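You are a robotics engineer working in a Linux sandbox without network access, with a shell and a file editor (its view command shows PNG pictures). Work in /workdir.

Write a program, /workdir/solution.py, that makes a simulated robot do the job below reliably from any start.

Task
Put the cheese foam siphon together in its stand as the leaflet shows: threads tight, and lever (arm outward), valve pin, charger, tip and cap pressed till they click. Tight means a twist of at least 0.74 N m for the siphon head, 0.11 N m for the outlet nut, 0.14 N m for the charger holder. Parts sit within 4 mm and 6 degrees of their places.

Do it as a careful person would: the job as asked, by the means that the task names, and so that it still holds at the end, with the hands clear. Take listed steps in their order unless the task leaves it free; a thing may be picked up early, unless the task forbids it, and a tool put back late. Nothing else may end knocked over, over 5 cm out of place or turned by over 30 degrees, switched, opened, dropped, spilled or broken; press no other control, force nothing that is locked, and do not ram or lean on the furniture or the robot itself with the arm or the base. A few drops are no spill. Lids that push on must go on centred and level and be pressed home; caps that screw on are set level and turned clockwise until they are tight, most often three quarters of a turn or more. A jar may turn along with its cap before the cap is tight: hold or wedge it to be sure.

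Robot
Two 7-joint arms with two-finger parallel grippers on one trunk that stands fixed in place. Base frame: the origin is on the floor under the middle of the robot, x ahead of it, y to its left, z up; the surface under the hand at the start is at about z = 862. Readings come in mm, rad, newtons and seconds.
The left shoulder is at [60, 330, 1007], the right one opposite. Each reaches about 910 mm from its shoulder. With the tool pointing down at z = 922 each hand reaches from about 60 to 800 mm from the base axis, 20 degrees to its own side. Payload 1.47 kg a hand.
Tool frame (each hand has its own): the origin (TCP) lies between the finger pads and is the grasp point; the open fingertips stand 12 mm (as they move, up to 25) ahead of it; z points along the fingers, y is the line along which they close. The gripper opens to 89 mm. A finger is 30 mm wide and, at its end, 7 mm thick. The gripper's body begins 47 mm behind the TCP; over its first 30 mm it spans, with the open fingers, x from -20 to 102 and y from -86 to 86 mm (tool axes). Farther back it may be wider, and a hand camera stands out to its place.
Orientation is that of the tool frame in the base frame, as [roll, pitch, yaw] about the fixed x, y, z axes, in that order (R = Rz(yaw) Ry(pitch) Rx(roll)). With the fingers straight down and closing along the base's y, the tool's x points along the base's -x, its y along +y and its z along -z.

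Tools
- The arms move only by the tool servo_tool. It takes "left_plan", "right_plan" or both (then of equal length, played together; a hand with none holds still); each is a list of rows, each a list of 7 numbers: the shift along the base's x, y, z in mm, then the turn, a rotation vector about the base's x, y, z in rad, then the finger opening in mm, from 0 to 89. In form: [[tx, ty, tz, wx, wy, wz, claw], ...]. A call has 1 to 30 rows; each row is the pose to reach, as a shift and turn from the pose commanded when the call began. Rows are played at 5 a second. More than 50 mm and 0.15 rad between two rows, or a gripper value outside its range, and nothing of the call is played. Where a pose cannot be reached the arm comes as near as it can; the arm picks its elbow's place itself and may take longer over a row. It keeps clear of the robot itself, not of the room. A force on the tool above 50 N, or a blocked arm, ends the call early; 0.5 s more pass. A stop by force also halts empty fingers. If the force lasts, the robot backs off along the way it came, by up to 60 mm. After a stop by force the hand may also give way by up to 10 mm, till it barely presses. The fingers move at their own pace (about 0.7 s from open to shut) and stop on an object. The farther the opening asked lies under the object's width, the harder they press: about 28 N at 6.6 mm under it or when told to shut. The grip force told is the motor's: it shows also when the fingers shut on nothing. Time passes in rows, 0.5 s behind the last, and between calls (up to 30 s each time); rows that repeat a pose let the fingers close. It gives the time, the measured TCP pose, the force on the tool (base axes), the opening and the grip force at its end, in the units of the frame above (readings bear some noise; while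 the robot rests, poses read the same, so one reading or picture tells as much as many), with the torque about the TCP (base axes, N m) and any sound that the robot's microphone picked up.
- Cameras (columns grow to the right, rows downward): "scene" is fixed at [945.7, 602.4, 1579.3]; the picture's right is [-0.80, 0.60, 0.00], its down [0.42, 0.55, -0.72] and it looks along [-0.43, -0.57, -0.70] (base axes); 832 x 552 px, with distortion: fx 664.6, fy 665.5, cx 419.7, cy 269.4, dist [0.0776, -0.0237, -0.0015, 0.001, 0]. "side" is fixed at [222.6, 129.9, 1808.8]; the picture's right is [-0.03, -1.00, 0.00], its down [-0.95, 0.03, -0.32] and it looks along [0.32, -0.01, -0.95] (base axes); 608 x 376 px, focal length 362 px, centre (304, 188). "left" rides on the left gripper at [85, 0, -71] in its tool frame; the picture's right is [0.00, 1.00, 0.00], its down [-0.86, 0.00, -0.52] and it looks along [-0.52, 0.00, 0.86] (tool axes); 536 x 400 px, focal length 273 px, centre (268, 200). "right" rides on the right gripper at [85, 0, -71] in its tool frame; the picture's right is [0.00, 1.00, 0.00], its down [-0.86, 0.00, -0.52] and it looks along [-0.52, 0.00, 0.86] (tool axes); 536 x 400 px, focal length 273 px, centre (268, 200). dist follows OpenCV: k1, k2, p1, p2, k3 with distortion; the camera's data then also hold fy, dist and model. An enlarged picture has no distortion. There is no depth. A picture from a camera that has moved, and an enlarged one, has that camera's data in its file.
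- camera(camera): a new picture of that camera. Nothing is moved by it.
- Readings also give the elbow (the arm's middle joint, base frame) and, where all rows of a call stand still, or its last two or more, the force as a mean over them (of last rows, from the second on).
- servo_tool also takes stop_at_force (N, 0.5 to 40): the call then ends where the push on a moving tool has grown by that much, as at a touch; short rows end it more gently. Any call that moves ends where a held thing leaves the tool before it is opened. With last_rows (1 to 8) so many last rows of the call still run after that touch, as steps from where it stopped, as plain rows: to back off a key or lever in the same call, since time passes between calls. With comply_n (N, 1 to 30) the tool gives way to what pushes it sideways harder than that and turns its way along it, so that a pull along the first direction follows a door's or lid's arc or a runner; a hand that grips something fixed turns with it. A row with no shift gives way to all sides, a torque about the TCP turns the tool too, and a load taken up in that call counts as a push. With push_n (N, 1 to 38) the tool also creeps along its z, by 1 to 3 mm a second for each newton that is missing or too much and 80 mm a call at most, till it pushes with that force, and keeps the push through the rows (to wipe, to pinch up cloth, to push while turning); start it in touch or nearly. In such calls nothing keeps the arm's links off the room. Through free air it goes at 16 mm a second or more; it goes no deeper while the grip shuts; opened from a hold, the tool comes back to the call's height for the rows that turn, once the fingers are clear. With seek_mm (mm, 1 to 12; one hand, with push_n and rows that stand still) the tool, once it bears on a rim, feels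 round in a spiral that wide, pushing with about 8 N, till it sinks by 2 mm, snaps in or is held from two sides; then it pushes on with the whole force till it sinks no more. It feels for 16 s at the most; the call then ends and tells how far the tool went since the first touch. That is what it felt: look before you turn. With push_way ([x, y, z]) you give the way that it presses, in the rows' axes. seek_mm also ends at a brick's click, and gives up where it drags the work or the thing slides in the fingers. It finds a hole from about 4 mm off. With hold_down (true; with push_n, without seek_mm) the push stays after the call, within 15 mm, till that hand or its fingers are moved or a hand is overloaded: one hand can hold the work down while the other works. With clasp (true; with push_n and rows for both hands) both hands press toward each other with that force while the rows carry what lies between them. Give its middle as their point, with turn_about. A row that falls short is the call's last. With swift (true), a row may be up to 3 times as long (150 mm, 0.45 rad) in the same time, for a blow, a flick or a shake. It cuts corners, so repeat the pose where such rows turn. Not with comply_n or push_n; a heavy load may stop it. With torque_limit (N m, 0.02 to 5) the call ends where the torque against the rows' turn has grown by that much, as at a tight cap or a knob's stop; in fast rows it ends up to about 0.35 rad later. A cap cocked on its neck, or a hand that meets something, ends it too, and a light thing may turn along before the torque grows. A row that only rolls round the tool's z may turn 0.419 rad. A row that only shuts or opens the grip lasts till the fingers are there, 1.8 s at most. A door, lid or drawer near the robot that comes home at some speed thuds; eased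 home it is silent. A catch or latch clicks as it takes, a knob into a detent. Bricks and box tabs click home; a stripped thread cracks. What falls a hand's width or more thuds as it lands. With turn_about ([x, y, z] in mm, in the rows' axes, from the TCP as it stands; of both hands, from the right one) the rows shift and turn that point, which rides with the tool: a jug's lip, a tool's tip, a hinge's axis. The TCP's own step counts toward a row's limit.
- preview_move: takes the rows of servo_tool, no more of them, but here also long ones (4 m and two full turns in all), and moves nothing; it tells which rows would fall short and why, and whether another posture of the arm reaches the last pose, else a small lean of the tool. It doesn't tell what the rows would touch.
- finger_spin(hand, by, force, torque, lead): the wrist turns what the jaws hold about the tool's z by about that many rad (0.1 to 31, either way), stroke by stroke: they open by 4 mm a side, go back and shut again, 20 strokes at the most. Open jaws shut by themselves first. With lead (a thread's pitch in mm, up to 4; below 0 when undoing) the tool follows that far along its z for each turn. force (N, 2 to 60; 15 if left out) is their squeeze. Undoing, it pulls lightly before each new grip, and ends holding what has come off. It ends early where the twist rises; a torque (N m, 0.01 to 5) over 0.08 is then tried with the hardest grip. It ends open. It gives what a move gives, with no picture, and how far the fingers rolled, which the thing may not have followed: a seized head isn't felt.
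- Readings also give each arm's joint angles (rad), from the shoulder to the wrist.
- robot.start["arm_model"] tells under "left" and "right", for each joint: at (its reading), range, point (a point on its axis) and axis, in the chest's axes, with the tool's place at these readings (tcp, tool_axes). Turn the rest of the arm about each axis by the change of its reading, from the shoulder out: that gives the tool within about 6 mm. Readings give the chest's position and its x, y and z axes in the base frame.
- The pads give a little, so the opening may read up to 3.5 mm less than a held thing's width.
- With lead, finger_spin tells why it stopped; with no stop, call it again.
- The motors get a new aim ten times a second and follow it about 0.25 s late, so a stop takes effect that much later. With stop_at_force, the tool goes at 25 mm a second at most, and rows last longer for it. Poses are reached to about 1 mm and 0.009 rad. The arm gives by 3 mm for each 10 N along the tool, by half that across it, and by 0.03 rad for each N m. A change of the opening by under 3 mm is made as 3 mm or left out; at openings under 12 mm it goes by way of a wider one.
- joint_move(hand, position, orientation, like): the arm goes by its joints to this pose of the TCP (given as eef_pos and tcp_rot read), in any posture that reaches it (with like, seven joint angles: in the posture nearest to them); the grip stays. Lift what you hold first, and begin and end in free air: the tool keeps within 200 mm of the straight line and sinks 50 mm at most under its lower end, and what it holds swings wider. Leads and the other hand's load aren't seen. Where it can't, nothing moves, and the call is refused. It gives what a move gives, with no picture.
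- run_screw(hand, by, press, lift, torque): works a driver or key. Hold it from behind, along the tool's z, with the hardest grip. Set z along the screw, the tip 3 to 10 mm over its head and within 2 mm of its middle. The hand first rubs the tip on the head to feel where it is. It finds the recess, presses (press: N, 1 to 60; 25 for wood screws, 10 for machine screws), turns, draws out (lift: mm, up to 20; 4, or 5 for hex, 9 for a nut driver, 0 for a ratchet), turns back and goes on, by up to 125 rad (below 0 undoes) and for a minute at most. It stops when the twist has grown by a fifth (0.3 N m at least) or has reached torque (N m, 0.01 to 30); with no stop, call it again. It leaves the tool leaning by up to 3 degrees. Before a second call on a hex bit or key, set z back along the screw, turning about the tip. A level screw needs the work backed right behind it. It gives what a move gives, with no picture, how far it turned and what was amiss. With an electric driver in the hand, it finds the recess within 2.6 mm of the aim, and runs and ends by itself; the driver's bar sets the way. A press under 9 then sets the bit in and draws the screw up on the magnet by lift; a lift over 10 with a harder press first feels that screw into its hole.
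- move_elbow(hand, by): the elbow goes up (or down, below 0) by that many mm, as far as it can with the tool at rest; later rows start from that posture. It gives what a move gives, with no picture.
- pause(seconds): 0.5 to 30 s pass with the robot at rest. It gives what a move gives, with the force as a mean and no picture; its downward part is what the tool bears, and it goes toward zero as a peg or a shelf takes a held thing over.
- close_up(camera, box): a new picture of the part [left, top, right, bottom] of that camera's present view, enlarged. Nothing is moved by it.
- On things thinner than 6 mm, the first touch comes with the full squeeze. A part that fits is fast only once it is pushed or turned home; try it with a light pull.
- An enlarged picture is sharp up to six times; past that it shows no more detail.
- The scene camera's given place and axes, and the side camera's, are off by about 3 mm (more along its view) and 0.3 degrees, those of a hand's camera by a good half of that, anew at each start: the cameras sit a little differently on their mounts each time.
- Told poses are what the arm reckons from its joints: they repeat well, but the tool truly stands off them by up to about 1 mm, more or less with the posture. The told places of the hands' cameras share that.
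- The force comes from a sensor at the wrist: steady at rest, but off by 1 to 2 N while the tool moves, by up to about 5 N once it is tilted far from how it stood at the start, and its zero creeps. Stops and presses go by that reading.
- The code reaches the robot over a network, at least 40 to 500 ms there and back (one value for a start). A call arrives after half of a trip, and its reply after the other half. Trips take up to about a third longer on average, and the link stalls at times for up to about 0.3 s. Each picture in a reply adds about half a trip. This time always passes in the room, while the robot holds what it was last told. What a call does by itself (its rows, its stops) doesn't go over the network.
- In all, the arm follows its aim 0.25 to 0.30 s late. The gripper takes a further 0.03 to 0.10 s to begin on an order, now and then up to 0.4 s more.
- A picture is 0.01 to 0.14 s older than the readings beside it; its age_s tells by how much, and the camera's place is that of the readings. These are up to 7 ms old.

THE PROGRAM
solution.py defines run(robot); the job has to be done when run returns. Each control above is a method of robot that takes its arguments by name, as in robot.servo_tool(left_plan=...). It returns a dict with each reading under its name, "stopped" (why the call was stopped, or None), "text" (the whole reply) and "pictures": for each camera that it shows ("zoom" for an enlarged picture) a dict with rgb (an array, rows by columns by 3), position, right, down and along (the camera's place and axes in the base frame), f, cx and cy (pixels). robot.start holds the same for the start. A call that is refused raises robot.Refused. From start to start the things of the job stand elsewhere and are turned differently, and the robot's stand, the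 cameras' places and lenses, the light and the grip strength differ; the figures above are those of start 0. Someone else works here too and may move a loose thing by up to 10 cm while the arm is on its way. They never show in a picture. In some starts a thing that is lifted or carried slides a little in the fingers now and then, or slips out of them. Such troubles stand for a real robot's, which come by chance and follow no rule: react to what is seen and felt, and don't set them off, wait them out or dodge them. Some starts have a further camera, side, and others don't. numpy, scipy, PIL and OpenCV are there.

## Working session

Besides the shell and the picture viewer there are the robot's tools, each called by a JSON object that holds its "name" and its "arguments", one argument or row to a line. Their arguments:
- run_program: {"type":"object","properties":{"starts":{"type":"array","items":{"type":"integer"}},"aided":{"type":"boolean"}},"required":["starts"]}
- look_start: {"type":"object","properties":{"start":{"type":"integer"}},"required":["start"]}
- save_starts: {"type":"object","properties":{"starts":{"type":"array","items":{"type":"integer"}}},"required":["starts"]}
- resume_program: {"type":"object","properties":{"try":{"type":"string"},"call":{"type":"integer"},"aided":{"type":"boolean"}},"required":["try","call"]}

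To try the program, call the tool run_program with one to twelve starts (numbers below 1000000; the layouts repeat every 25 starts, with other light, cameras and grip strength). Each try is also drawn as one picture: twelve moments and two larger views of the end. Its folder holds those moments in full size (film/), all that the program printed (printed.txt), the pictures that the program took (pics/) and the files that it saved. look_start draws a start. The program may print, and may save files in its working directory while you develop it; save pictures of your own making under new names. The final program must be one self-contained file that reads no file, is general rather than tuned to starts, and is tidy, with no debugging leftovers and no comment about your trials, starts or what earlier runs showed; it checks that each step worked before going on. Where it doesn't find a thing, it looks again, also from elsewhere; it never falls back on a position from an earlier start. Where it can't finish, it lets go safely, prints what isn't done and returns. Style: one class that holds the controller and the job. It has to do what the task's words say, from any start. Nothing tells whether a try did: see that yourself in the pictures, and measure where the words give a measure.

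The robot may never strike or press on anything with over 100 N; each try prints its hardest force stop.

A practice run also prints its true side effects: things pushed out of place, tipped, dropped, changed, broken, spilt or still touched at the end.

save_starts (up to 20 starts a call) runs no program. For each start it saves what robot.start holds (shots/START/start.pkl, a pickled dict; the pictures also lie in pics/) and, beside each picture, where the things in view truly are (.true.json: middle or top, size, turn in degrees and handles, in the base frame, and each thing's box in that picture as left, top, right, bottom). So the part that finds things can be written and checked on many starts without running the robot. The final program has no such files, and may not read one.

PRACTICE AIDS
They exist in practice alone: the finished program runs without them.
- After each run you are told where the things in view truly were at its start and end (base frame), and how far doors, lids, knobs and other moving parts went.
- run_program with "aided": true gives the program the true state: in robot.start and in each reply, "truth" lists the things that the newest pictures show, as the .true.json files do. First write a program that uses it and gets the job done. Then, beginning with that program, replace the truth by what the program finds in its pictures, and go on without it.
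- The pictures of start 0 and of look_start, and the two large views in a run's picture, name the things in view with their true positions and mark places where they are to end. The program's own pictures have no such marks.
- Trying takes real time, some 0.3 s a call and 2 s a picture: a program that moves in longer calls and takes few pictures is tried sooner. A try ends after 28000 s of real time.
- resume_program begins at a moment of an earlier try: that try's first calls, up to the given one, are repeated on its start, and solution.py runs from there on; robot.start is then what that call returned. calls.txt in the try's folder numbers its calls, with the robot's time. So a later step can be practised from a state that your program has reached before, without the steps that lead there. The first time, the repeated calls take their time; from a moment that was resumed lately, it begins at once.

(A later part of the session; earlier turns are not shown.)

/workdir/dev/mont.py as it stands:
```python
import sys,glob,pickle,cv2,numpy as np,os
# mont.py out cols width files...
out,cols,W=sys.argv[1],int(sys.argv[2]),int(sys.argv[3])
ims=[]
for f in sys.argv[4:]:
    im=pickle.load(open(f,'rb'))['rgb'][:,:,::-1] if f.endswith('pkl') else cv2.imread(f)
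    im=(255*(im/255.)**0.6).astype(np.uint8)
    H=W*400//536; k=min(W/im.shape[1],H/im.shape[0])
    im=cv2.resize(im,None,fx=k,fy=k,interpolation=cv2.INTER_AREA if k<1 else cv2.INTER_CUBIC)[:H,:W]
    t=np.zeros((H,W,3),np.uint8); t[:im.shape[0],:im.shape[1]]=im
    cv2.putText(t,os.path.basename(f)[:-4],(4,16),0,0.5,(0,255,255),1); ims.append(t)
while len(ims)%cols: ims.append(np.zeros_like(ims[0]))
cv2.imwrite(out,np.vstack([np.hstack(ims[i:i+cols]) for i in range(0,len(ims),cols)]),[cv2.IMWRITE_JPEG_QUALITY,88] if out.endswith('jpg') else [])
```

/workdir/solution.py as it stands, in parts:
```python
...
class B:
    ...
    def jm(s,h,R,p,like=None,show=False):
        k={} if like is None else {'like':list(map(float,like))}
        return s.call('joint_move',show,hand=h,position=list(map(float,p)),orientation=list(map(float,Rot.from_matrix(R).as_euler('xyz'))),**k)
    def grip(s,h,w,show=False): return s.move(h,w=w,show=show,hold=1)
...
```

View /workdir/tmp/a.jpg

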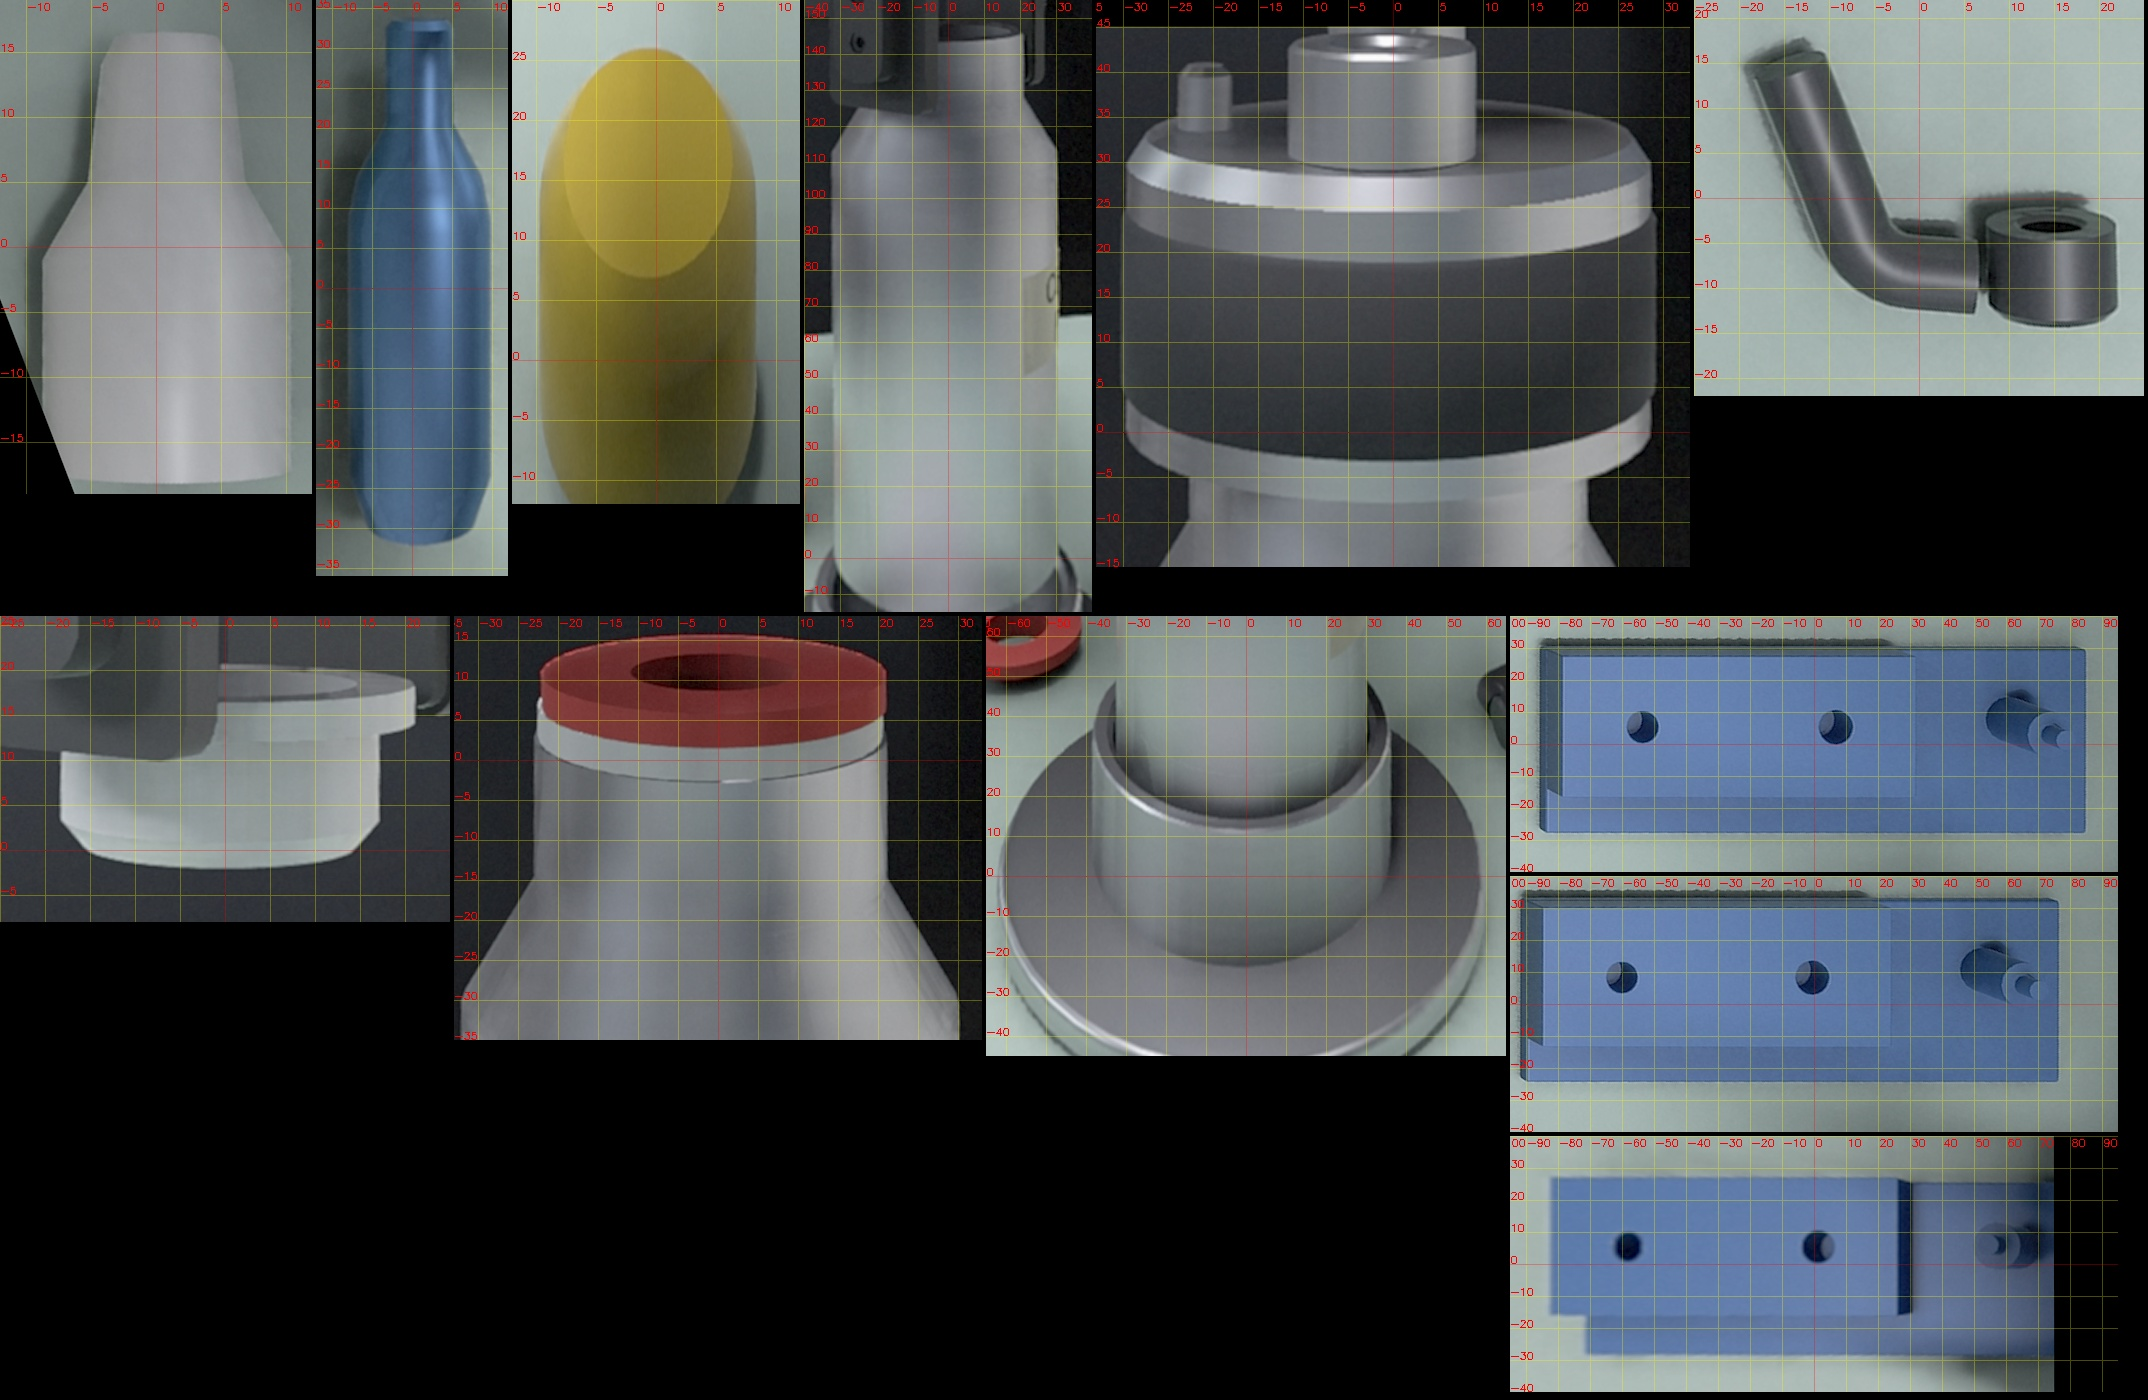

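```bash
mkdir -p /workdir/src; cd /workdir; cat > src/0_head.py <<'E'
"""Puts the cheese foam siphon together in its stand.

Units are mm, rad and newtons. A pose is a 4 x 4 matrix, in the base frame unless said otherwise.
A part's own frame has its origin in the middle of its foot, with z up as it sits in the siphon.
"""
import heapq
import itertools

import cv2
import numpy as np
from scipy.spatial.transform import Rotation

X, Y, Z = np.eye(3)
HANDS = ("left", "right")
OTHER = {"left": "right", "right": "left"}

# The arm's links with all joints at zero; the left arm counts every other joint the other way round.
UPPER_ARM = np.array([52.5, 0, 293.0])
FOREARM = np.array([-77.5, 0, 342.5])
WRIST = np.array([-76.0, 0, 246.8])
JOINT_SIGNS = {"left": np.array([-1, 1, -1, 1, -1, 1, -1]), "right": np.ones(7)}

MAT_Z = 862.0
TABLE_Z = 850.0
MAT_HALF = np.array([187.5, 330.0])
LEAFLET_LEAN = 0.64

# Turned shapes: (radius, height, colour of the face that begins there), from the foot's middle outward.
PROFILES = {
    "stand": [(0, 0, "steel"), (60, 0, "steel"), (60, 6, "steel"), (58, 8, "steel"), (36.8, 8, "steel"),
              (36.8, 37, "steel"), (35.8, 38, "steel"), (33.8, 38, "steel"), (31.8, 36, "steel"),
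              (31.8, 8, "steel"), (0, 8, None)],
    "bottle": [(0, 0, None), (28, 0, None), (31, 3, None), (31, 112, "steel"), (22, 128, "steel"),
               (22, 144, "steel"), (21, 145, "steel"), (19.5, 145, "steel"), (18.3, 143.8, "steel"),
               (18.3, 20, "steel"), (0, 20, None)],
    "sieve": [(0, 0, None), (15, 0, "white"), (17.6, 3, "white"), (17.6, 14, "white"), (21.6, 14, "white"),
              (21.6, 18, "white"), (15.1, 18, "steel"), (15.1, 2, "steel"), (0, 2, None)],
    "gasket": [(10.4, 0, "red"), (13, 0, "red"), (14.5, 1.5, "red"), (14.5, 6, "red"), (21.5, 6, "red"),
               (21.5, 10, "red"), (10.4, 10, "red"), (10.4, 0, None)],
    "head": [(0, 15, "steel"), (22.5, 15, "steel"), (22.5, 0, "steel"), (29, 0, "steel"), (29.3, 4, "black"),
             (29.3, 24, "steel"), (29, 29.5, "steel"), (27, 32.5, "steel"), (0, 32.5, None)],
    "outlet": [(0, 0, None), (8.2, 0, "steel"), (8.2, 10.4, "steel"), (7.6, 11, "steel"), (5.3, 11, "steel"),
               (4.3, 10, "steel"), (4.3, 1, "steel"), (0, 1, None)],
    "inlet": [(0, 0, None), (10, 0, "steel"), (10, 10.4, "steel"), (9.4, 11, "steel"), (5.6, 11, "steel"),
              (4.6, 10, "steel"), (4.6, 1, "steel"), (0, 1, None)],
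    "peg": [(0, 0, None), (3, 0, "steel"), (3, 7, "steel"), (2, 8, "steel"), (0, 8, None)],
    "lever": [(0, 8, "black"), (3.4, 8, "black"), (3.4, 0, "black"), (7, 0, "black"), (7, 9.5, "black"),
              (6, 10.5, "black"), (0, 10.5, None)],
    "stub": [(0, 0, "black"), (4, 0, "black"), (4, 11, None)],
    "arm": [(0, 0, "black"), (4, 0, "black"), (4, 23, None)],
    "pin": [(0, 0, "brass"), (3, 0, "brass"), (4, 1, "brass"), (4, 4, None), (4, 6, "brass"), (4, 24, None),
            (4, 26, "brass"), (4, 29, "brass"), (3, 30, "brass"), (0, 30, None)],
    "nut": [(0, 33, "black"), (8.6, 33, "black"), (8.6, 0, "black"), (11.75, 0, "black"), (11.75, 35, "black"),
            (10.75, 37, "black"), (5, 37, "black"), (5, 43, "black"), (4, 44, "black"), (0, 44, None)],
    "charger": [(0, 0, "blue"), (3.4, 0, "blue"), (4.2, 0.8, "blue"), (4.2, 12, "blue"), (7.6, 19, "blue"),
                (9, 25, "blue"), (9, 56, "blue"), (6.3, 63, "blue"), (0, 65, None)],
    "holder": [(0, 70, "black"), (10.4, 70, "black"), (10.4, 0, "steel"), (13.3, 0, "steel"),
               (13.3, 45, "black"), (13.4, 72, "steel"), (13.3, 74.5, "steel"), (11, 77, "steel"), (0, 77, None)],
    "tip": [(0, 8, None), (5.4, 8, None), (5.4, 0, "white"), (9.3, 0, "white"), (9.3, 15.5, "white"),
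            (6, 21.5, "white"), (5, 30, "white"), (3.7, 33, "white"), (0, 33, None)],
    "cap": [(0, 10, None), (5.8, 10, None), (5.8, 0, "yellow"), (9, 0, "yellow"), (9, 15, "yellow"),
            (7, 18, "yellow"), (0, 18, None)],
    "post": [(0, 0, None), (6.5, 0, "blue"), (6.5, 19, "blue"), (3, 19, "blue"), (3, 27, "blue"), (0, 27, None)],
}
OUTLET = np.array([-15.7, 0, 32.5])
INLET = np.array([15.7, 0, 32.5])
PEG = np.array([-2.5, -20.5, 32.5])
ARM_END = np.array([28.6, 0, -18.8])
ARM_SLANT = -0.36

# Things that are more than one turned shape: (profile, where its foot is, its turn about y).
COMPOUNDS = {
    "head": [("head", (0, 0, 0), 0), ("outlet", OUTLET, 0), ("inlet", INLET, 0), ("peg", PEG, 0)],
    "lever": [("lever", (0, 0, 0), 0), ("stub", (7.8, 0, 5.8), np.pi / 2), ("arm", ARM_END, ARM_SLANT)],
    "block": [("post", (60, 6, 4), 0)],
    "leaflet": [],
}
# Square shapes: (lowest corner, highest corner, colour).
BOXES = {
    "block": [((-85, -29, 0), (85, 29, 4), "blue"), ((-85, -16, 4), (25, 28, 14), "blue")],
    "leaflet": [((0, -210, 0), (3, 210, 325), "white")],
}
PARTS = ("stand", "bottle", "sieve", "gasket", "head", "lever", "pin", "nut", "charger", "holder", "tip", "cap")


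def unit(v):
    return v / (np.linalg.norm(v, axis=-1, keepdims=True) + 1e-12)


def dot(a, b):
    return np.sum(a * b, axis=-1)


def size(v):
    return np.linalg.norm(v, axis=-1)


def heading(azimuth, elevation=0.0):
    azimuth, elevation = np.broadcast_arrays(azimuth, elevation)
    return np.stack([np.cos(azimuth) * np.cos(elevation), np.sin(azimuth) * np.cos(elevation), np.sin(elevation)], -1)


def bearing(v):
    return np.arctan2(v[..., 1], v[..., 0])


def wrap(angle):
    return (angle + np.pi) % (2 * np.pi) - np.pi


def circle(count):
    return np.arange(count) * 2 * np.pi / count


def grid(*axes):
    return [a.ravel() for a in np.meshgrid(*axes, indexing="ij")]


def shift(*v):
    """The pose(s) of a plain shift, given as one vector or as x, y and z."""
    v = np.asarray(v[0]) if len(v) == 1 else np.stack(np.broadcast_arrays(*v), -1)
    pose = np.tile(np.eye(4), v.shape[:-1] + (1, 1))
    pose[..., :3, 3] = v
    return pose


def turn(axis, angle=1.0):
    """The pose(s) of a plain turn by the rotation vector axis * angle."""
    vector = np.asarray(angle, float)[..., None] * axis
    pose = np.tile(np.eye(4), vector.shape[:-1] + (1, 1))
    pose[..., :3, :3] = Rotation.from_rotvec(vector.reshape(-1, 3)).as_matrix().reshape(vector.shape + (3,))
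    return pose


def inverse(pose):
    return np.linalg.inv(pose)


def place(pose):
    return pose[..., :3, 3]


def axis(pose, i=2):
    return pose[..., :3, i]


def carry(pose, points):
    """Points given in the pose's frame, in the frame around it."""
    return points @ np.swapaxes(pose[..., :3, :3], -1, -2) + (place(pose)[..., None, :] if np.ndim(points) > 1
                                                             else place(pose))


def twist(start, end):
    """The rotation vector that turns one pose's axes into another's."""
    return Rotation.from_matrix(end[:3, :3] @ start[:3, :3].T).as_rotvec()


def tip_ahead(opening):
    """How far the fingertips stand ahead of the TCP at this opening."""
    return np.sqrt(55.0 ** 2 - (opening / 2 - 9) ** 2) - 30.0


def hand_boxes(opening):
    """Boxes round the half of the hand on the tool's +y side, as (lowest corner, highest corner)."""
    y, z = opening / 2, tip_ahead(opening)
    return np.array([
        [(-15.5, y, z - 38), (15.5, y + 6.5, z)], [(-8.5, y, z - 45), (8.5, y + 13, z - 11.5)],
        [(-14, y + 1, z - 52), (14, y + 22, z - 38)], [(-14, y + 2, z - 75), (14, y + 38, z - 52)],
        [(-12, 0, -98), (12, y + 46, -48)], [(-26, 0, -82), (26, 57, -44)], [(-42, 0, -165), (42, 62, -78)],
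        [(-62, 0, -124), (-35, 22, -74)], [(67, 0, -106), (114, 17, -55)], [(38, 0, -135), (85, 10, -80)]])


def box_distance(points, boxes):
    """Signed distance of each point (rows) to each box (columns)."""
    gap = np.maximum(boxes[:, 0] - points[:, None], points[:, None] - boxes[:, 1])
    return size(np.maximum(gap, 0)) + np.minimum(gap.max(-1), 0)


def box_corners(boxes):
    return np.array([corner for box in boxes for corner in itertools.product(*zip(box[0], box[1]))], float)


def boxes_cut(points, eye, boxes):
    """Whether the line from each point to the eye passes through one of the boxes."""
    way = (eye - points + 1e-9)[:, None, None]
    reach = (boxes - points[:, None, None]) / way
    enter, leave = reach.min(2).max(-1), reach.max(2).min(-1)
    return (np.maximum(enter, 0.002) < np.minimum(leave, 1)).any(1)


E
cat > src/1_init.py <<'E'
class SiphonAssembler:
    """The controller of both arms and their cameras, and the job itself."""

    def __init__(self, robot):
        self.robot = robot
        self.state = dict(robot.start)
        model = robot.start["arm_model"]
        self.shoulder = {h: np.add(robot.start["chest position"], model[h]["point"][0]) for h in HANDS}
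        self.limits = {h: np.array(model[h]["range"]) for h in HANDS}
        self.claw = {h: 89.0 for h in HANDS}
        self.held = {h: None for h in HANDS}      # (part, its pose in the tool frame)
        self.poses = {}                           # of the things that are not in a hand
        self.built = []
        self.mat = None
        self.lenses = dict(robot.start["pictures"])
        self.mount = {h: inverse(self.tool(h)) @ self.camera_pose(self.lenses[h]) for h in HANDS}
        self.mount_error = {h: np.zeros(3) for h in HANDS}
        self.mat_colour = {}
        self.cache = {}

    # ------------------------------------------------------------------ readings and plain moves

    def command(self, control, **arguments):
        reply = getattr(self.robot, control)(**arguments)
        self.state.update(reply)
        return reply

    def tool(self, hand):
        pose = shift(self.state[hand + "_eef_pos"])
        pose[:3, :3] = Rotation.from_euler("xyz", self.state[hand + "_tcp_rot"]).as_matrix()
        return pose

    def joints(self, hand):
        return np.array(self.state[hand + "_joint angles"])

    def opening(self, hand):
        return float(np.clip(self.state[hand + "_gripper_width"], 0, 89))

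    def force(self, hand):
        return np.array(self.state[hand + "_contact_force"])

    def nudge(self, hand, by=(0, 0, 0), rotation=(0, 0, 0), claw=None, pace=30.0, rest=0, **options):
        """Shift and turn the tool along a straight line, by pace mm a row at most."""
        if claw is not None:
            self.claw[hand] = float(np.clip(claw, 0, 89))
        count = int(np.clip(np.ceil(max(size(by) / pace, size(rotation) / 0.12)), 1, 30 - rest))
        rows = [[float(v) for v in np.r_[by, rotation] * min(i + 1, count) / count] + [self.claw[hand]]
                for i in range(count + rest)]
        return self.command("servo_tool", **{hand + "_plan": rows}, **options)

    def slide(self, hand, goal, **options):
        now = self.tool(hand)
        return self.nudge(hand, place(goal) - place(now), twist(now, goal), **options)

E
cat > src/2_plan.py <<'E'
    # ------------------------------------------------------------------ postures, clearance and paths

    def links(self, hand, joints):
        """The tool's pose and the places of elbow and wrist at these joint angles."""
        q = np.moveaxis(joints * JOINT_SIGNS[hand], -1, 0)
        elbow = shift(self.shoulder[hand]) @ turn(Z, q[0]) @ turn(Y, q[1]) @ turn(Z, q[2]) @ shift(UPPER_ARM)
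        wrist = elbow @ turn(Y, q[3]) @ shift(FOREARM)
        return wrist @ turn(Z, q[4]) @ turn(Y, q[5]) @ shift(WRIST) @ turn(Z, q[6] + np.pi), place(elbow), place(wrist)

    def posture(self, hand, tools, swing, flip):
        """Joint angles for the tool poses with the elbow swung so far, and their strain (inf: out of reach)."""
        upper, fore = size(UPPER_ARM), size(FOREARM)
        kinks = np.arctan2(UPPER_ARM[0], UPPER_ARM[2]), np.arctan2(-FOREARM[0], FOREARM[2])
        z = axis(tools)
        back = place(tools) - WRIST[2] * z - self.shoulder[hand]
        x6 = flip * unit(np.cross(np.cross(back - upper * Z, z), z))
        for _ in range(9):
            wrist = back - WRIST[0] * x6
            span, out = size(wrist)[..., None], unit(wrist)
            along = np.clip((upper ** 2 - fore ** 2 + span ** 2) / (2 * span), -upper, upper)
            up = unit(Z - out * out[..., 2:])
            bend = np.cos(swing) * up + np.sin(swing) * np.cross(out, up)
            elbow = along * out + np.sqrt(upper ** 2 - along ** 2) * bend
            y4, lower = np.cross(bend, out), unit(wrist - elbow)
            z4 = np.cos(kinks[1]) * lower + np.sin(kinks[1]) * np.cross(y4, lower)
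            y6 = flip * unit(np.cross(z4, z))
            unsettled = size(np.cross(y6, z) - x6)
            x6 = unit(0.3 * x6 + np.cross(y6, z))
        x4 = np.cross(y4, z4)
        q4 = sum(kinks) + np.arccos(np.clip(dot(unit(elbow), lower), -1, 1))
        x3 = np.cos(q4)[..., None] * x4 + np.sin(q4)[..., None] * z4
        z3 = np.cross(x3, y4)
        side = np.where(x3[..., 2] > 0, -1, 1)
        q = np.stack([bearing(side[..., None] * z3), side * np.arccos(np.clip(z3[..., 2], -1, 1)),
                      np.arctan2(side * y4[..., 2], -side * x3[..., 2]), q4,
                      np.arctan2(-dot(y6, x4), dot(y6, y4)), np.arctan2(dot(np.cross(z4, z), y6), dot(z4, z)),
                      np.arctan2(-dot(axis(tools, 0), y6), -dot(axis(tools, 0), x6))], -1) * JOINT_SIGNS[hand]
        spare = np.minimum(q - self.limits[hand][:, 0], self.limits[hand][:, 1] - q).min(-1)
        span = span[..., 0]
        strain = (0.5 * swing ** 2 + 4 * np.maximum(0.5 - spare, 0) + 4 * np.maximum(0.6 - abs(q[..., 5]), 0)
                  + np.maximum(span - 600, 0) / 25 + np.maximum(280 - span, 0) / 50
                  + 2 * np.maximum(q[..., 5] - 2.3, 0) + np.maximum(160 - size(wrist[..., :2]), 0) / 50)
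        good = (unsettled < 0.02) & (spare > 0.12) & (span < 638) & (span > 210) & (abs(q[..., 5]) > 0.25)
        return q, np.where(good & (q[..., 5] < 2.7) & (elbow[..., 2] > 40), strain, np.inf)

    def balls(self, name):
        """Balls (x, y, z, radius) that fill a thing out, in its own frame."""
        if ("balls", name) not in self.cache:
            found = []
            for profile, local in self.pieces(name):
                for (r0, z0, _), (r1, z1, _) in zip(PROFILES[profile], PROFILES[profile][1:]):
                    if z1 <= z0:
                        continue
                    ball = min(r0, r1, (z1 - z0) / 2 + 0.5, 14)
                    for share in np.linspace(0, 1, 1 + int((z1 - z0) / max(ball, 3))):
                        height = z0 + ball - 0.5 + share * (z1 - z0 - 2 * ball + 1)
                        ring = np.interp(height, (z0, z1), (r0, r1)) - ball
                        points = ring * heading(circle(1 + int(2 * np.pi * ring / max(ball, 8)))) + height * Z
                        found += [(*p, ball) for p in carry(local, points)]
            for low, high, _ in BOXES.get(name, []):
                step, ball = (22, 10) if name == "leaflet" else (7, 2)
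                spans = [np.linspace(a + 2, b - 2, 1 + int((b - a) / step)) for a, b in zip(low, high)]
                found += [(*p, ball) for p in itertools.product(*spans)]
            self.cache["balls", name] = np.array(found)
        return self.cache["balls", name]

    def balls_at(self, name, pose):
        balls = self.balls(name)
        return np.c_[carry(pose, balls[:, :3]), balls[:, 3]]

    def arm_balls(self, hand, joints):
        """The tool's pose, and the middles and radii of balls round wrist, forearm and upper arm."""
        tool, elbow, wrist = self.links(hand, joints)
        middles = [place(tool) - 190 * axis(tool), place(tool) - 245 * axis(tool)]
        middles += [wrist + share * (elbow - wrist) for share in (0, 0.2, 0.4, 0.6, 0.8, 1)]
        middles += [(elbow + self.shoulder[hand]) / 2]
        return tool, np.stack(middles, -2), np.array([50, 60, 80, 75, 75, 80, 85, 85, 80])

    def obstacles(self, hand, ignore=()):
        """Balls round all that this hand has to keep clear of."""
        found = [self.balls_at(name, pose) for name, pose in self.poses.items() if name not in ignore]
        found.append([(*(self.shoulder[h] - drop * Z), 75) for h in HANDS for drop in (0, 70, 140)])
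        other = OTHER[hand]
        if other not in ignore:
            tool, middles, radii = self.arm_balls(other, self.joints(other))
            corners = box_corners(hand_boxes(self.opening(other)))
            points = carry(tool, np.r_[corners, corners * (1, -1, 1)])
            found += [np.c_[middles, radii], np.c_[points, np.full(len(points), 6)],
                      [(*carry(tool, -115 * Z), 55)]]
            if self.held[other]:
                found.append(self.balls_at(self.held[other][0], tool @ self.held[other][1]))
        return np.concatenate(found)

    def floor(self, points):
        """The height of mat or table under the points."""
        return np.where(self.mat_margin(points) > -2, MAT_Z, TABLE_Z)

    def mat_margin(self, points):
        """How far inside the mat's edge the points lie."""
        return (MAT_HALF - abs((points - place(self.mat)) @ self.mat[:3, :2])).min(-1)

    def hand_clearance(self, tools, opening, obstacles, load=None):
        """The room between the hand, with its load, and the obstacles or the table, up to 40 mm."""
        boxes = hand_boxes(opening)
        if load:
            balls = self.balls_at(*load)
            balls[:, 1] = abs(balls[:, 1])
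            low, high = (balls[:, :3] - balls[:, 3:]).min(0), (balls[:, :3] + balls[:, 3:]).max(0)
            boxes = np.r_[boxes, [[low, high]]]
        corners = carry(tools, np.r_[box_corners(boxes), box_corners(boxes) * (1, -1, 1)])
        room = np.minimum((corners[..., 2] - self.floor(corners)).min(-1) + 1, 40)
        low, high = corners.min((0, 1)), corners.max((0, 1))
        obstacles = obstacles[box_distance(obstacles[:, :3], np.array([[low, high]]))[:, 0] < obstacles[:, 3] + 40]
        local = carry(inverse(tools), obstacles[:, :3])
        local[..., 1] = abs(local[..., 1])
        outside = np.maximum(boxes[:, 0].min(0) - local, local - boxes[:, 1].max(0)).max(-1)
        which, ball = np.nonzero(outside < obstacles[:, 3] + 40)
        np.minimum.at(room, which, box_distance(local[which, ball], boxes).min(1) - obstacles[ball, 3])
        return room

    def arm_clearance(self, hand, joints, obstacles):
        """The room between the arm's links and the obstacles or the table."""
        _, middles, radii = self.arm_balls(hand, joints)
        middles, radii = middles[:, :-1], radii[:-1]
        coarse = obstacles[(obstacles[:, 3] > 20) | (np.arange(len(obstacles)) % 5 == 0)]
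        squares = dot(middles, middles)[..., None] - 2 * middles @ coarse[:, :3].T + dot(coarse[:, :3], coarse[:, :3])
        gaps = np.minimum((np.sqrt(abs(squares)) - coarse[:, 3]).min(-1), middles[..., 2] - MAT_Z)
        return (gaps - radii).min(-1)

    def rank(self, hand, routes, costs=0.0, opening=None, ignore=(), room=8.0, load=None, keep=250):
        """Rate routes (short runs of tool poses); returns (cost, index, first joint angles), best first."""
        routes = routes[:, None] if routes.ndim == 3 else routes
        opening = self.opening(hand) if opening is None else opening
        solved = [self.posture(hand, routes, swing, flip) for swing in (0, -0.35, 0.35, -0.7, 0.7) for flip in (1, -1)]
        joints, strain = (np.stack(column, 1) for column in zip(*solved))
        cost = strain.max(-1) + np.reshape(costs, (-1, 1)) + 0.12 * size(joints[:, :, 0] - self.joints(hand))
        cost[np.ptp(joints[..., 3:], axis=2).max(-1) > 2.2] = np.inf
        order = np.argsort(cost.min(1))[:np.isfinite(cost.min(1)).sum()]
        obstacles = self.obstacles(hand, ignore)
        ranked = []
        for first in range(0, len(order), keep):
            batch = order[first:first + keep]
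            if ranked and cost[batch[0]].min() > min(ranked)[0]:
                break
            gaps = np.min([self.hand_clearance(tools, opening, obstacles, load)
                           for tools in routes[batch].swapaxes(0, 1)], 0)
            route, style = np.nonzero(np.isfinite(cost[batch]) & (gaps > room)[:, None])
            if len(route):
                chosen = joints[batch[route], style]
                arm = self.arm_clearance(hand, chosen.reshape(-1, 7), obstacles).reshape(len(route), -1).min(1)
                total = (cost[batch[route], style] + 1.5 * np.exp((room - gaps[route]) / (3 + abs(room)))
                         + np.exp(-np.maximum(arm, 0) / 15))
                ranked += [(c, i, tuple(q)) for c, i, q, gap in zip(total, batch[route], chosen[:, 0], arm) if gap > 3]
        return sorted(ranked)

    def leg_cost(self, hand, start, end, obstacles):
        """The cost of a straight move of the joints; inf where it comes too near to something."""
        path = np.linspace(start, end, 4 + int(abs(end - start).sum() / 0.09))
        tools = self.links(hand, path)[0]
        points = place(tools)
        if (size(points - np.linspace(points[0], points[-1], len(path))).max() > 150
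                or points[:, 2].min() < points[[0, -1], 2].min() - 35):
            return np.inf
        gaps = np.minimum(self.hand_clearance(tools, self.opening(hand), obstacles, self.held[hand]),
                          self.arm_clearance(hand, path, obstacles) + 12)
        needed = np.minimum(np.minimum(gaps[0] - 2 + 0.15 * size(points - points[0]),
                                       gaps[-1] - 2 + 0.15 * size(points - points[-1])), 25)
        if (gaps < needed).any():
            return np.inf
        astray = max(-self.mat_margin(points).min(), 0) / 30 if self.held[hand] else 0
        return 0.6 + abs(end - start).max() + astray

    def find_path(self, hand, goal):
        """Joint angles to pass through on a clear way to the goal's, or None."""
        nodes = [self.joints(hand), np.array(goal)]
        for joints in nodes[:2] + [(nodes[0] + nodes[1]) / 2]:
            tool = self.links(hand, joints)[0]
            inward = unit((self.shoulder[hand] - place(tool)) * (1, 1, 0))
            high = max(MAT_Z + 320 - tool[2, 3], 110) * Z
            for step in (70 * Z, -80 * axis(tool), high / 2 + 40 * Z, high, high + 120 * inward, 50 * Z + 130 * inward):
                nodes.append(self.follow(hand, joints, step))
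        obstacles = self.obstacles(hand)
        queue, settled = [(0.0, 0.0, True, [0])], set()
        while queue:
            _, cost, checked, path = heapq.heappop(queue)
            if path[-1] in settled:
                continue
            here = nodes[path[-1]]
            if not checked:
                cost += self.leg_cost(hand, nodes[path[-2]], here, obstacles)
                if np.isfinite(cost):
                    heapq.heappush(queue, (cost + abs(nodes[1] - here).max(), cost, True, path))
                continue
            if path[-1] == 1:
                return [nodes[i] for i in path[1:]]
            settled.add(path[-1])
            for i, node in enumerate(nodes):
                guess = cost + 0.6 + abs(node - here).max() + abs(nodes[1] - node).max()
                heapq.heappush(queue, (guess, cost, False, path + [i]))
        return None

    def follow(self, hand, joints, step):
        """Joint angles near to the given ones that shift the tool by about this step."""
        goal = shift(step) @ self.links(hand, joints)[0]
        low, high = self.limits[hand].T + np.array([[0.1, 0.1, 0.1, 0.9, 0.1, 0.1, 0.1], [-0.1, -0.1, -0.1, -0.3, -0.1, -0.4, -0.1]])
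        for _ in range(8):
            tools = self.links(hand, joints + np.r_[np.zeros((1, 7)), 1e-4 * np.eye(7)])[0]
            misses = np.c_[(place(goal) - place(tools)) / 150,
                           Rotation.from_matrix(goal[:3, :3] @ tools[:, :3, :3].swapaxes(1, 2)).as_rotvec()]
            slopes = (misses[0] - misses[1:]) / 1e-4
            change = slopes @ np.linalg.solve(slopes.T @ slopes + 0.03 * np.eye(6), misses[0])
            joints = np.clip(joints + change / max(1, abs(change).max() / 0.3), low, high)
        return joints

    def travel(self, hand, goal):
        """Bring the arm to these joint angles on a clear way; tells whether it got there."""
        path = self.find_path(hand, goal)
        if path is None:
            return False
        for joints in path:
            tool = self.links(hand, joints)[0]
            try:
                reply = self.command("joint_move", hand=hand, position=place(tool).tolist(), like=joints.tolist(),
                                     orientation=Rotation.from_matrix(tool[:3, :3]).as_euler("xyz").tolist())
            except self.robot.Refused:
                return False
            if reply["stopped"] or size(place(self.tool(hand)) - place(tool)) > 10:
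                return False
        return True

    def reach(self, hand, routes, costs=0.0, **options):
        """Go to the first pose of the best route that can be reached; returns its index, or None."""
        for _, index, joints in self.rank(hand, routes, costs, **options)[:12:2]:
            if self.travel(hand, joints):
                return index
        return None

    def park(self, hand):
        """Take the hand out to its own side, clear of the work."""
        side = np.sign(self.shoulder[hand][1])
        angle, radius, lean = grid(side * np.array([0.2, 0.5, 0.8]), (300, 350), (0, 0.5))
        spots = self.shoulder[hand] + radius[:, None] * heading(angle) + 150 * Z
        if size(spots - place(self.tool(hand))).min() > 20:
            self.reach(hand, shift(spots) @ turn(Z, angle) @ turn(Y, -lean) @ turn(X, np.pi), abs(angle - 0.5 * side),
                       load=self.held[hand])

E
cat > src/3_see.py <<'E'
    # ------------------------------------------------------------------ pictures

    @staticmethod
    def camera_pose(picture):
        pose = shift(picture["position"])
        pose[:3, :3] = np.c_[picture["right"], picture["down"], picture["along"]]
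        return pose

    def develop(self, camera, picture):
        """Make a view of a picture: its logarithmic colours, its true pose and where the hands stood."""
        rgb, pose = picture["rgb"], self.camera_pose(picture)
        focal, centre = picture["f"], np.array([picture["cx"], picture["cy"]]) - 0.5
        if "dist" in picture:
            ideal = np.array([[focal, 0, centre[0]], [0, focal, centre[1]], [0, 0, 1]])
            real = ideal.copy()
            real[1, 1] = picture.get("fy", focal)
            rgb = cv2.undistort(rgb, real, np.array(picture["dist"], float), None, ideal)
        if camera in HANDS:
            pose = shift(self.tool(camera)[:3, :3] @ self.mount_error[camera]) @ pose
        return {"camera": camera, "rgb": rgb, "pose": pose, "focal": focal, "centre": centre,
                "hands": {h: (self.tool(h), self.opening(h), self.joints(h)) for h in HANDS}}

    def shoot(self, camera, point=None, radius=None):
        """A new view from the camera: its whole picture, or enlarged round a point."""
        if point is None:
            return self.develop(camera, self.command("camera", camera=camera)["pictures"][camera])
        lens = self.lenses[camera]
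        pose = self.tool(camera) @ self.mount[camera] if camera in HANDS else self.camera_pose(lens)
        local = carry(inverse(pose), point)
        whole = np.array(lens["rgb"].shape[1::-1])
        half = whole * np.clip(lens["f"] * radius * size(local) / local[2] ** 2 / whole[1], 1 / 12, 0.49)
        middle = np.clip(lens["f"] * local[:2] / local[2] + (lens["cx"], lens["cy"]), half, whole - half)
        box = [int(round(v)) for v in np.r_[middle - half, middle + half]]
        return self.develop(camera, self.command("close_up", camera=camera, box=box)["pictures"]["zoom"])

    @staticmethod
    def project(view, points):
        local = (points - place(view["pose"])) @ view["pose"][:3, :3]
        return view["focal"] * local[..., :2] / np.maximum(local[..., 2:], 1) + view["centre"]

    @staticmethod
    def sample(image, pixels, border=cv2.BORDER_CONSTANT):
        return cv2.remap(image, pixels.astype(np.float32), None, cv2.INTER_LINEAR, borderMode=border)

    def in_sight(self, view, points, slack=0.0):
        """Whether the points lie inside the picture and are not hidden by a hand or an arm."""
        pixels, eye = self.project(view, points), place(view["pose"])
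        seen = ((pixels > 2) & (pixels < np.array(view["rgb"].shape[1::-1]) - 3)).all(-1)
        for hand, (tool, opening, joints) in view["hands"].items():
            boxes = hand_boxes(opening)[:4 if hand == view["camera"] else None] + [[-slack], [slack]]
            for mirror in ((1, 1, 1), (1, -1, 1)):
                seen &= ~boxes_cut(carry(inverse(tool), points) * mirror, carry(inverse(tool), eye) * mirror, boxes)
            if hand != view["camera"]:
                if ("arm", hand) not in view:
                    view["arm", hand] = np.c_[self.arm_balls(hand, joints)[1:]]
                seen &= ~self.balls_cut(points, eye, view["arm", hand])
        return seen

    @staticmethod
    def balls_cut(points, eye, balls):
        """Whether the line from each point to the eye passes through one of the balls."""
        middles = balls[:, :3] - eye
        along = unit(points - eye) @ middles.T
        return ((dot(middles, middles) - along ** 2 < balls[:, 3] ** 2) & (along > 0)
                & (along < size(points - eye)[:, None])).any(1)

    def aim(self, hand, point, azimuth, elevation, distance, roll, rise):
        """Tool poses whose camera sees the point from that side, by rise above the picture's middle."""
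        eyes = point + np.asarray(distance)[..., None] * heading(azimuth, elevation)
        return (shift(eyes) @ turn(Z, azimuth + np.pi / 2) @ turn(X, -np.pi / 2 - elevation) @ turn(Z, roll)
                @ turn(X, -rise) @ inverse(self.mount[hand]))

    def find_mat(self, views):
        """Lay the mat's rectangle over what is green in the views; its x points away from the robot."""
        step, count = 4.0, 300
        x, y = np.meshgrid(np.arange(count) * step, (np.arange(count) - count / 2) * step)
        points = np.stack([x, y, np.full_like(x, MAT_Z)], -1)
        votes = np.zeros(x.shape, np.float32)
        for view in views:
            shade = np.log(cv2.GaussianBlur(view["rgb"], (0, 0), 1.5).astype(np.float32) + 12)
            green = shade @ np.float32([-0.5, 1, -0.5])
            green = self.sample(((green > 0.05) & (green < 0.3)).astype(np.float32), self.project(view, points))
            votes += (green - 0.35) * self.in_sight(view, points.reshape(-1, 3)).reshape(x.shape)
        best = []
        for degrees in range(-90, 90):
            spin = cv2.getRotationMatrix2D((count / 2, count / 2), degrees, 1)
            cover = cv2.blur(cv2.warpAffine(votes, spin, (count, count)), tuple(int(v) | 1 for v in 2 * MAT_HALF / step))
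            _, score, _, spot = cv2.minMaxLoc(cover)
            best.append((score, degrees, *(cv2.invertAffineTransform(spin) @ (*spot, 1))))
        score, degrees, column, row = max(best)
        self.mat = shift(column * step, (row - count / 2) * step, MAT_Z) @ turn(Z, np.radians(degrees))
        return score > 0.3

    def overlook(self, hand, point, height=380):
        """Hold the hand's camera high over the point; tells whether it got there."""
        azimuth, elevation, roll, rise = grid(circle(12), (1.55, 1.35, 1.15, 0.95), circle(12), (0.05, 0.2))
        return self.reach(hand, self.aim(hand, point, azimuth, elevation, height, roll, rise),
                          5 * (1.55 - elevation) + 2 * rise, room=20) is not None

    @staticmethod
    def pieces(name):
        return [(profile, shift(foot) @ turn(Y, lean)) for profile, foot, lean in COMPOUNDS.get(name, [(name, (0, 0, 0), 0)])]

E
cat > src/9_run.py <<'E'

def run(robot):
    SiphonAssembler(robot).run()
E
python3 - <<'E'
import pickle
d=pickle.load(open('/workdir/shots/0/start.pkl','rb'))
open('/workdir/dev/hook.py','w').write('''
import time, pickle, traceback, sys
np.set_printoptions(precision=2,suppress=True,linewidth=170)
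def truth_pose(n,t):
    c=np.array(t['centre'],float); a=np.radians(t['yaw']); H=t['size'][2]
    if n=='leaflet': return shift(c[0],c[1],850)@turn(Z,a+np.pi/2)@shift(-96,0,2)@turn(Y,LEAFLET_LEAN)
    if t['tilt']<30 and n!='lever': return shift(c-H/2*Z)@turn(Z,a)
    if n=='lever': return shift(c)@turn(Z,a-np.radians(22.5)+np.pi)@turn(X,-np.pi/2)@shift(-12.7,0,5)
    a+={'nut':-np.pi/2,'pin':-np.pi/2,'charger':np.pi}.get(n,0)
    return shift(c)@turn(Z,a)@turn(Y,np.pi/2)@shift(0,0,-H/2)
class Dev(SiphonAssembler):
    verbose=False
    def __init__(s,robot):
        s.truth={}; s.n=0; s.calls=0; s.tag=''; s.t0=time.time(); s.tcall=0
        super().__init__(robot); s.note(robot.start)
    def note(s,r):
        for t in r.get('truth') or []: s.truth[t['name'].split()[-1]]=t
    def tr(s,*names):
        for n in names:
            t=s.truth.get(n)
            if t: print('      truth',n,t['centre'],'yaw',t['yaw'],'tilt',t['tilt'],t['foot_top_z'])
    def command(s,control,**k):
        t=time.time(); s.calls+=1
        try: r=super().command(control,**k)
        except s.robot.Refused as e:
            print('#%d REFUSED'%s.calls,control,k.get('hand'),np.array(k.get('position',0)),e); raise
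        s.note(r); s.tcall+=time.time()-t
        if control in('camera','close_up'): return r
        h=k.get('hand') or ('left' if 'left_plan' in k else 'right')
        extra=[l[:230] for l in r['text'].split('\\n') if not l.startswith(('clock','chest','left_','right_','left joints allow','right joints allow'))]
        f=sys._getframe(1); who=[]
        while f and len(who)<3:
            if f.f_code.co_name not in('nudge','slide','travel','reach','command','wrapper'): who.append(f.f_code.co_name)
            f=f.f_back
        o={a:(round(b,2) if isinstance(b,float) else b) for a,b in k.items() if not a.endswith('plan') and a not in('like','position','orientation','hand','push_way','turn_about')}
        if control=='joint_move':
            d=abs(s.joints(h)-k['like']).max()
            print('#%d t%.0f %s %s jm'%(s.calls,r['clock'],'<'.join(who[:2]),h[0]),np.array(k['position']).round(),'q',s.joints(h).round(1),'DEV %.2f'%d if d>0.25 else '',*extra)
        else:
            print('#%d t%.0f %s %s'%(s.calls,r['clock'],'<'.join(who[:2]),h[0]),np.array(k[h+'_plan'][-1]) if control=='servo_tool' else control,o or '','->',r[h+'_eef_pos'],'F',r[h+'_contact_force'],'M',r[h+'_ft_torque'],'w',r[h+'_gripper_width'],'g',r[h+'_grasp_force'],'(%.0fs)'%(time.time()-t),*[e.replace('the force on the tool changed by as much as was asked; the commanded pose now lies on the row\\'s line, as far along as the tool got','touch') for e in extra])
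        return r
    def develop(s,camera,picture):
        v=super().develop(camera,picture); s.n+=1; v['id']=s.n
        d=dict(v,truth=dict(s.truth),poses=dict(s.poses),held=dict(s.held),mat=s.mat,built=list(s.built),mount_error=dict(s.mount_error),mat_colour=dict(s.mat_colour))
        d['rgb']=cv2.imencode('.png',v['rgb'])[1]
        pickle.dump(d,open('v%03d_%s_%s.pkl'%(s.n,camera,s.tag),'wb'))
        return v
def finish(s):
    print('real %.0f s, in calls %.0f s, pictures %d'%(time.time()-s.t0,s.tcall,s.n)); print(' '*2400)
''')
E
sed -i "s|im=pickle.load(open(f,'rb'))\['rgb'\]\[:,:,::-1\] if f.endswith('pkl') else cv2.imread(f)|im=pickle.load(open(f,'rb'))['rgb'] if f.endswith('pkl') else cv2.imread(f)[:,:,::-1]\n    im=(im if im.ndim==3 else cv2.imdecode(im,1))[:,:,::-1]|" dev/mont.py
cat > dev/mk <<'E'
#!/bin/bash
# mk [experiment]: build solution.py (with dev hooks if an experiment is named)
cd /workdir; cat src/*.py > dev/sol.py
if [ -n "$1" ]; then cat dev/sol.py dev/hook.py dev/$1.py > solution.py; else cp dev/sol.py solution.py; fi
cat dev/sol.py dev/hook.py > dev/soldev.py
python3 -m py_compile solution.py && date
E
chmod +x dev/mk
cat > dev/e3.py <<'E'
def run(robot):
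    s=Dev(robot); s.tag='start'
    views=[s.develop(c,p) for c,p in robot.start['pictures'].items()]
    print(s.find_mat([v for v in views if v['camera']!='side']),place(s.mat),np.degrees(bearing(axis(s.mat,0))))
    s.poses={n:truth_pose(n,t) for n,t in s.truth.items()}
    s.poses.setdefault('leaflet',s.mat@shift(210,0,-10)@turn(Y,LEAFLET_LEAN))
    for h,y in (('left',165),('right',-165)):
        print(h,s.overlook(h,carry(s.mat,np.array([0,y,0.]))))
    s.tag='survey'
    for h in HANDS: s.shoot(h)
    for y in (-165,165): s.shoot('scene',carry(s.mat,np.array([0,y,0.])),200)
    s.tag='fingers'
    for h in HANDS:
        s.nudge(h,claw=30,rest=1); s.shoot(h,carry(s.tool(h),15*Z),26); s.nudge(h,claw=89)
    s.poses.update({n:truth_pose(n,t) for n,t in s.truth.items()})
    for h in HANDS:
        s.park(OTHER[h])
        for n in PARTS:
            if n not in s.truth: print('unseen',n); continue
            c=np.array(s.truth[n]['centre'],float)
            if (c[1]>0)!=(h=='left'): continue
            r=max(s.truth[n]['size'])/2+14; s.tag=n; first=None
            for k in range(2):
                az,el,roll,rise=grid(circle(12),(1.4,1.2,1.0,.8),circle(8),(0.1,0.3))
                cost=abs(el-1.2)*2.
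                if k: cost=cost+20*np.maximum(0.55-np.arccos(np.clip(heading(az,el)@first,-1,1)),0)
                i=s.reach(h,s.aim(h,c,az,el,150+1.3*r,roll,rise),cost,room=15)
                if i is None: print('no view',n); break
                first=heading(az[i],el[i]); s.shoot(h,c,r)
    finish(s)
E
dev/mk e3
```

```text
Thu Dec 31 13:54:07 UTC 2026
```

{"name": "run_program", "arguments": {
  "starts": [18,15],
  "aided": true
}}

```text
start 18: the program ran to its end; ended at 72 s after 63 calls; force stops 0; side effects: none; picture: runs/006_start18/film.png
truly, at the start (base frame, mm): siphon stand middle [537.0, -18.0, 881.0], turned -94.0 degrees; siphon bottle middle [430.0, 227.0, 934.0], turned -11.0 degrees; neck sieve middle [553.0, 118.0, 871.0], turned -81.0 degrees; head gasket middle [474.0, 117.0, 867.0], turned -37.0 degrees; siphon head middle [616.0, 224.0, 884.0], turned -59.0 degrees; siphon lever middle [748.0, 6.0, 856.0], turned -37.0 degrees; brass valve pin middle [520.0, -112.0, 866.0], turned 47.0 degrees; outlet nut middle [448.0, -250.0, 873.0], turned -148.0 degrees; gas charger middle [451.0, -116.0, 871.0], turned -175.0 degrees; charger holder middle [663.0, 12.0, 875.0], turned -20.0 degrees; foam tip middle [686.0, -292.0, 871.0], turned 155.0 degrees; tip cap middle [435.0, -39.0, 871.0], turned 145.0 degrees; small drying block middle [623.0, -200.0, 878.0], turned -90.0 degrees
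truly, at the end (base frame, mm): siphon stand middle [537.0, -18.0, 881.0], turned -94.0 degrees; siphon bottle middle [430.0, 227.0, 934.0], turned -11.0 degrees; neck sieve middle [553.0, 118.0, 871.0], turned -81.0 degrees; head gasket middle [474.0, 117.0, 867.0], turned -37.0 degrees; siphon head middle [616.0, 224.0, 884.0], turned -59.0 degrees; siphon lever middle [748.0, 6.0, 856.0], turned -37.0 degrees; brass valve pin middle [520.0, -112.0, 866.0], turned 47.0 degrees; outlet nut middle [448.0, -250.0, 873.0], turned -148.0 degrees; gas charger middle [451.0, -116.0, 871.0], turned -175.0 degrees; charger holder middle [663.0, 12.0, 875.0], turned -20.0 degrees; foam tip middle [686.0, -292.0, 871.0], turned 155.0 degrees; tip cap middle [435.0, -39.0, 871.0], turned 145.0 degrees; small drying block middle [623.0, -200.0, 878.0], turned -90.0 degrees; leaflet middle [849.0, -82.0, 983.0], turned -91.0 degrees
 [ 395. -102.  955.] q [ 0.4 -0.3  0.   2.5  0.5  0.8 -0.4] 
real 62 s, in calls 56 s, pictures 34

start 15: the program ran to its end; ended at 65 s after 62 calls; force stops 0; side effects: none; picture: runs/006_start15/film.png
truly, at the start (base frame, mm): siphon stand middle [694.0, 209.0, 881.0], turned 2.0 degrees; siphon bottle middle [813.0, 92.0, 934.0], turned -77.0 degrees; neck sieve middle [539.0, -39.0, 871.0], turned 59.0 degrees; head gasket middle [551.0, 84.0, 867.0], turned -136.0 degrees; siphon head middle [632.0, 17.0, 884.0], turned -77.0 degrees; siphon lever middle [282.0, -63.0, 874.0], turned -70.0 degrees; brass valve pin middle [376.0, -22.0, 866.0], turned 86.0 degrees; outlet nut middle [509.0, 33.0, 873.0], turned 155.0 degrees; gas charger middle [332.0, -71.0, 871.0], turned -99.0 degrees; charger holder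 middle [466.0, -72.0, 875.0], turned -46.0 degrees; foam tip middle [387.0, -121.0, 871.0], turned 127.0 degrees; tip cap middle [755.0, -7.0, 871.0], turned -167.0 degrees; small drying block middle [476.0, -193.0, 878.0], turned -135.0 degrees
truly, at the end (base frame, mm): siphon stand middle [694.0, 209.0, 881.0], turned 2.0 degrees; siphon bottle middle [813.0, 92.0, 934.0], turned -77.0 degrees; neck sieve middle [539.0, -39.0, 871.0], turned 59.0 degrees; head gasket middle [551.0, 84.0, 867.0], turned -136.0 degrees; siphon head middle [632.0, 17.0, 884.0], turned -77.0 degrees; siphon lever middle [282.0, -63.0, 874.0], turned -70.0 degrees; brass valve pin middle [376.0, -22.0, 866.0], turned 86.0 degrees; outlet nut middle [509.0, 33.0, 873.0], turned 155.0 degrees; gas charger middle [332.0, -71.0, 871.0], turned -99.0 degrees; charger holder middle [466.0, -72.0, 875.0], turned -46.0 degrees; foam tip middle [387.0, -121.0, 871.0], turned 127.0 degrees; tip cap middle [755.0, -7.0, 871.0], turned -167.0 degrees; leaflet middle [785.0, -236.0, 983.0], turned -127.0 degrees; small drying block middle [476.0, -193.0, 878.0], turned -135.0 degrees
 jm [693. -48. 955.] q [ 0.4  0.5  0.   1.6 -0.2  0.7 -0.5] 
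real 58 s, in calls 52 s, pictures 34
```

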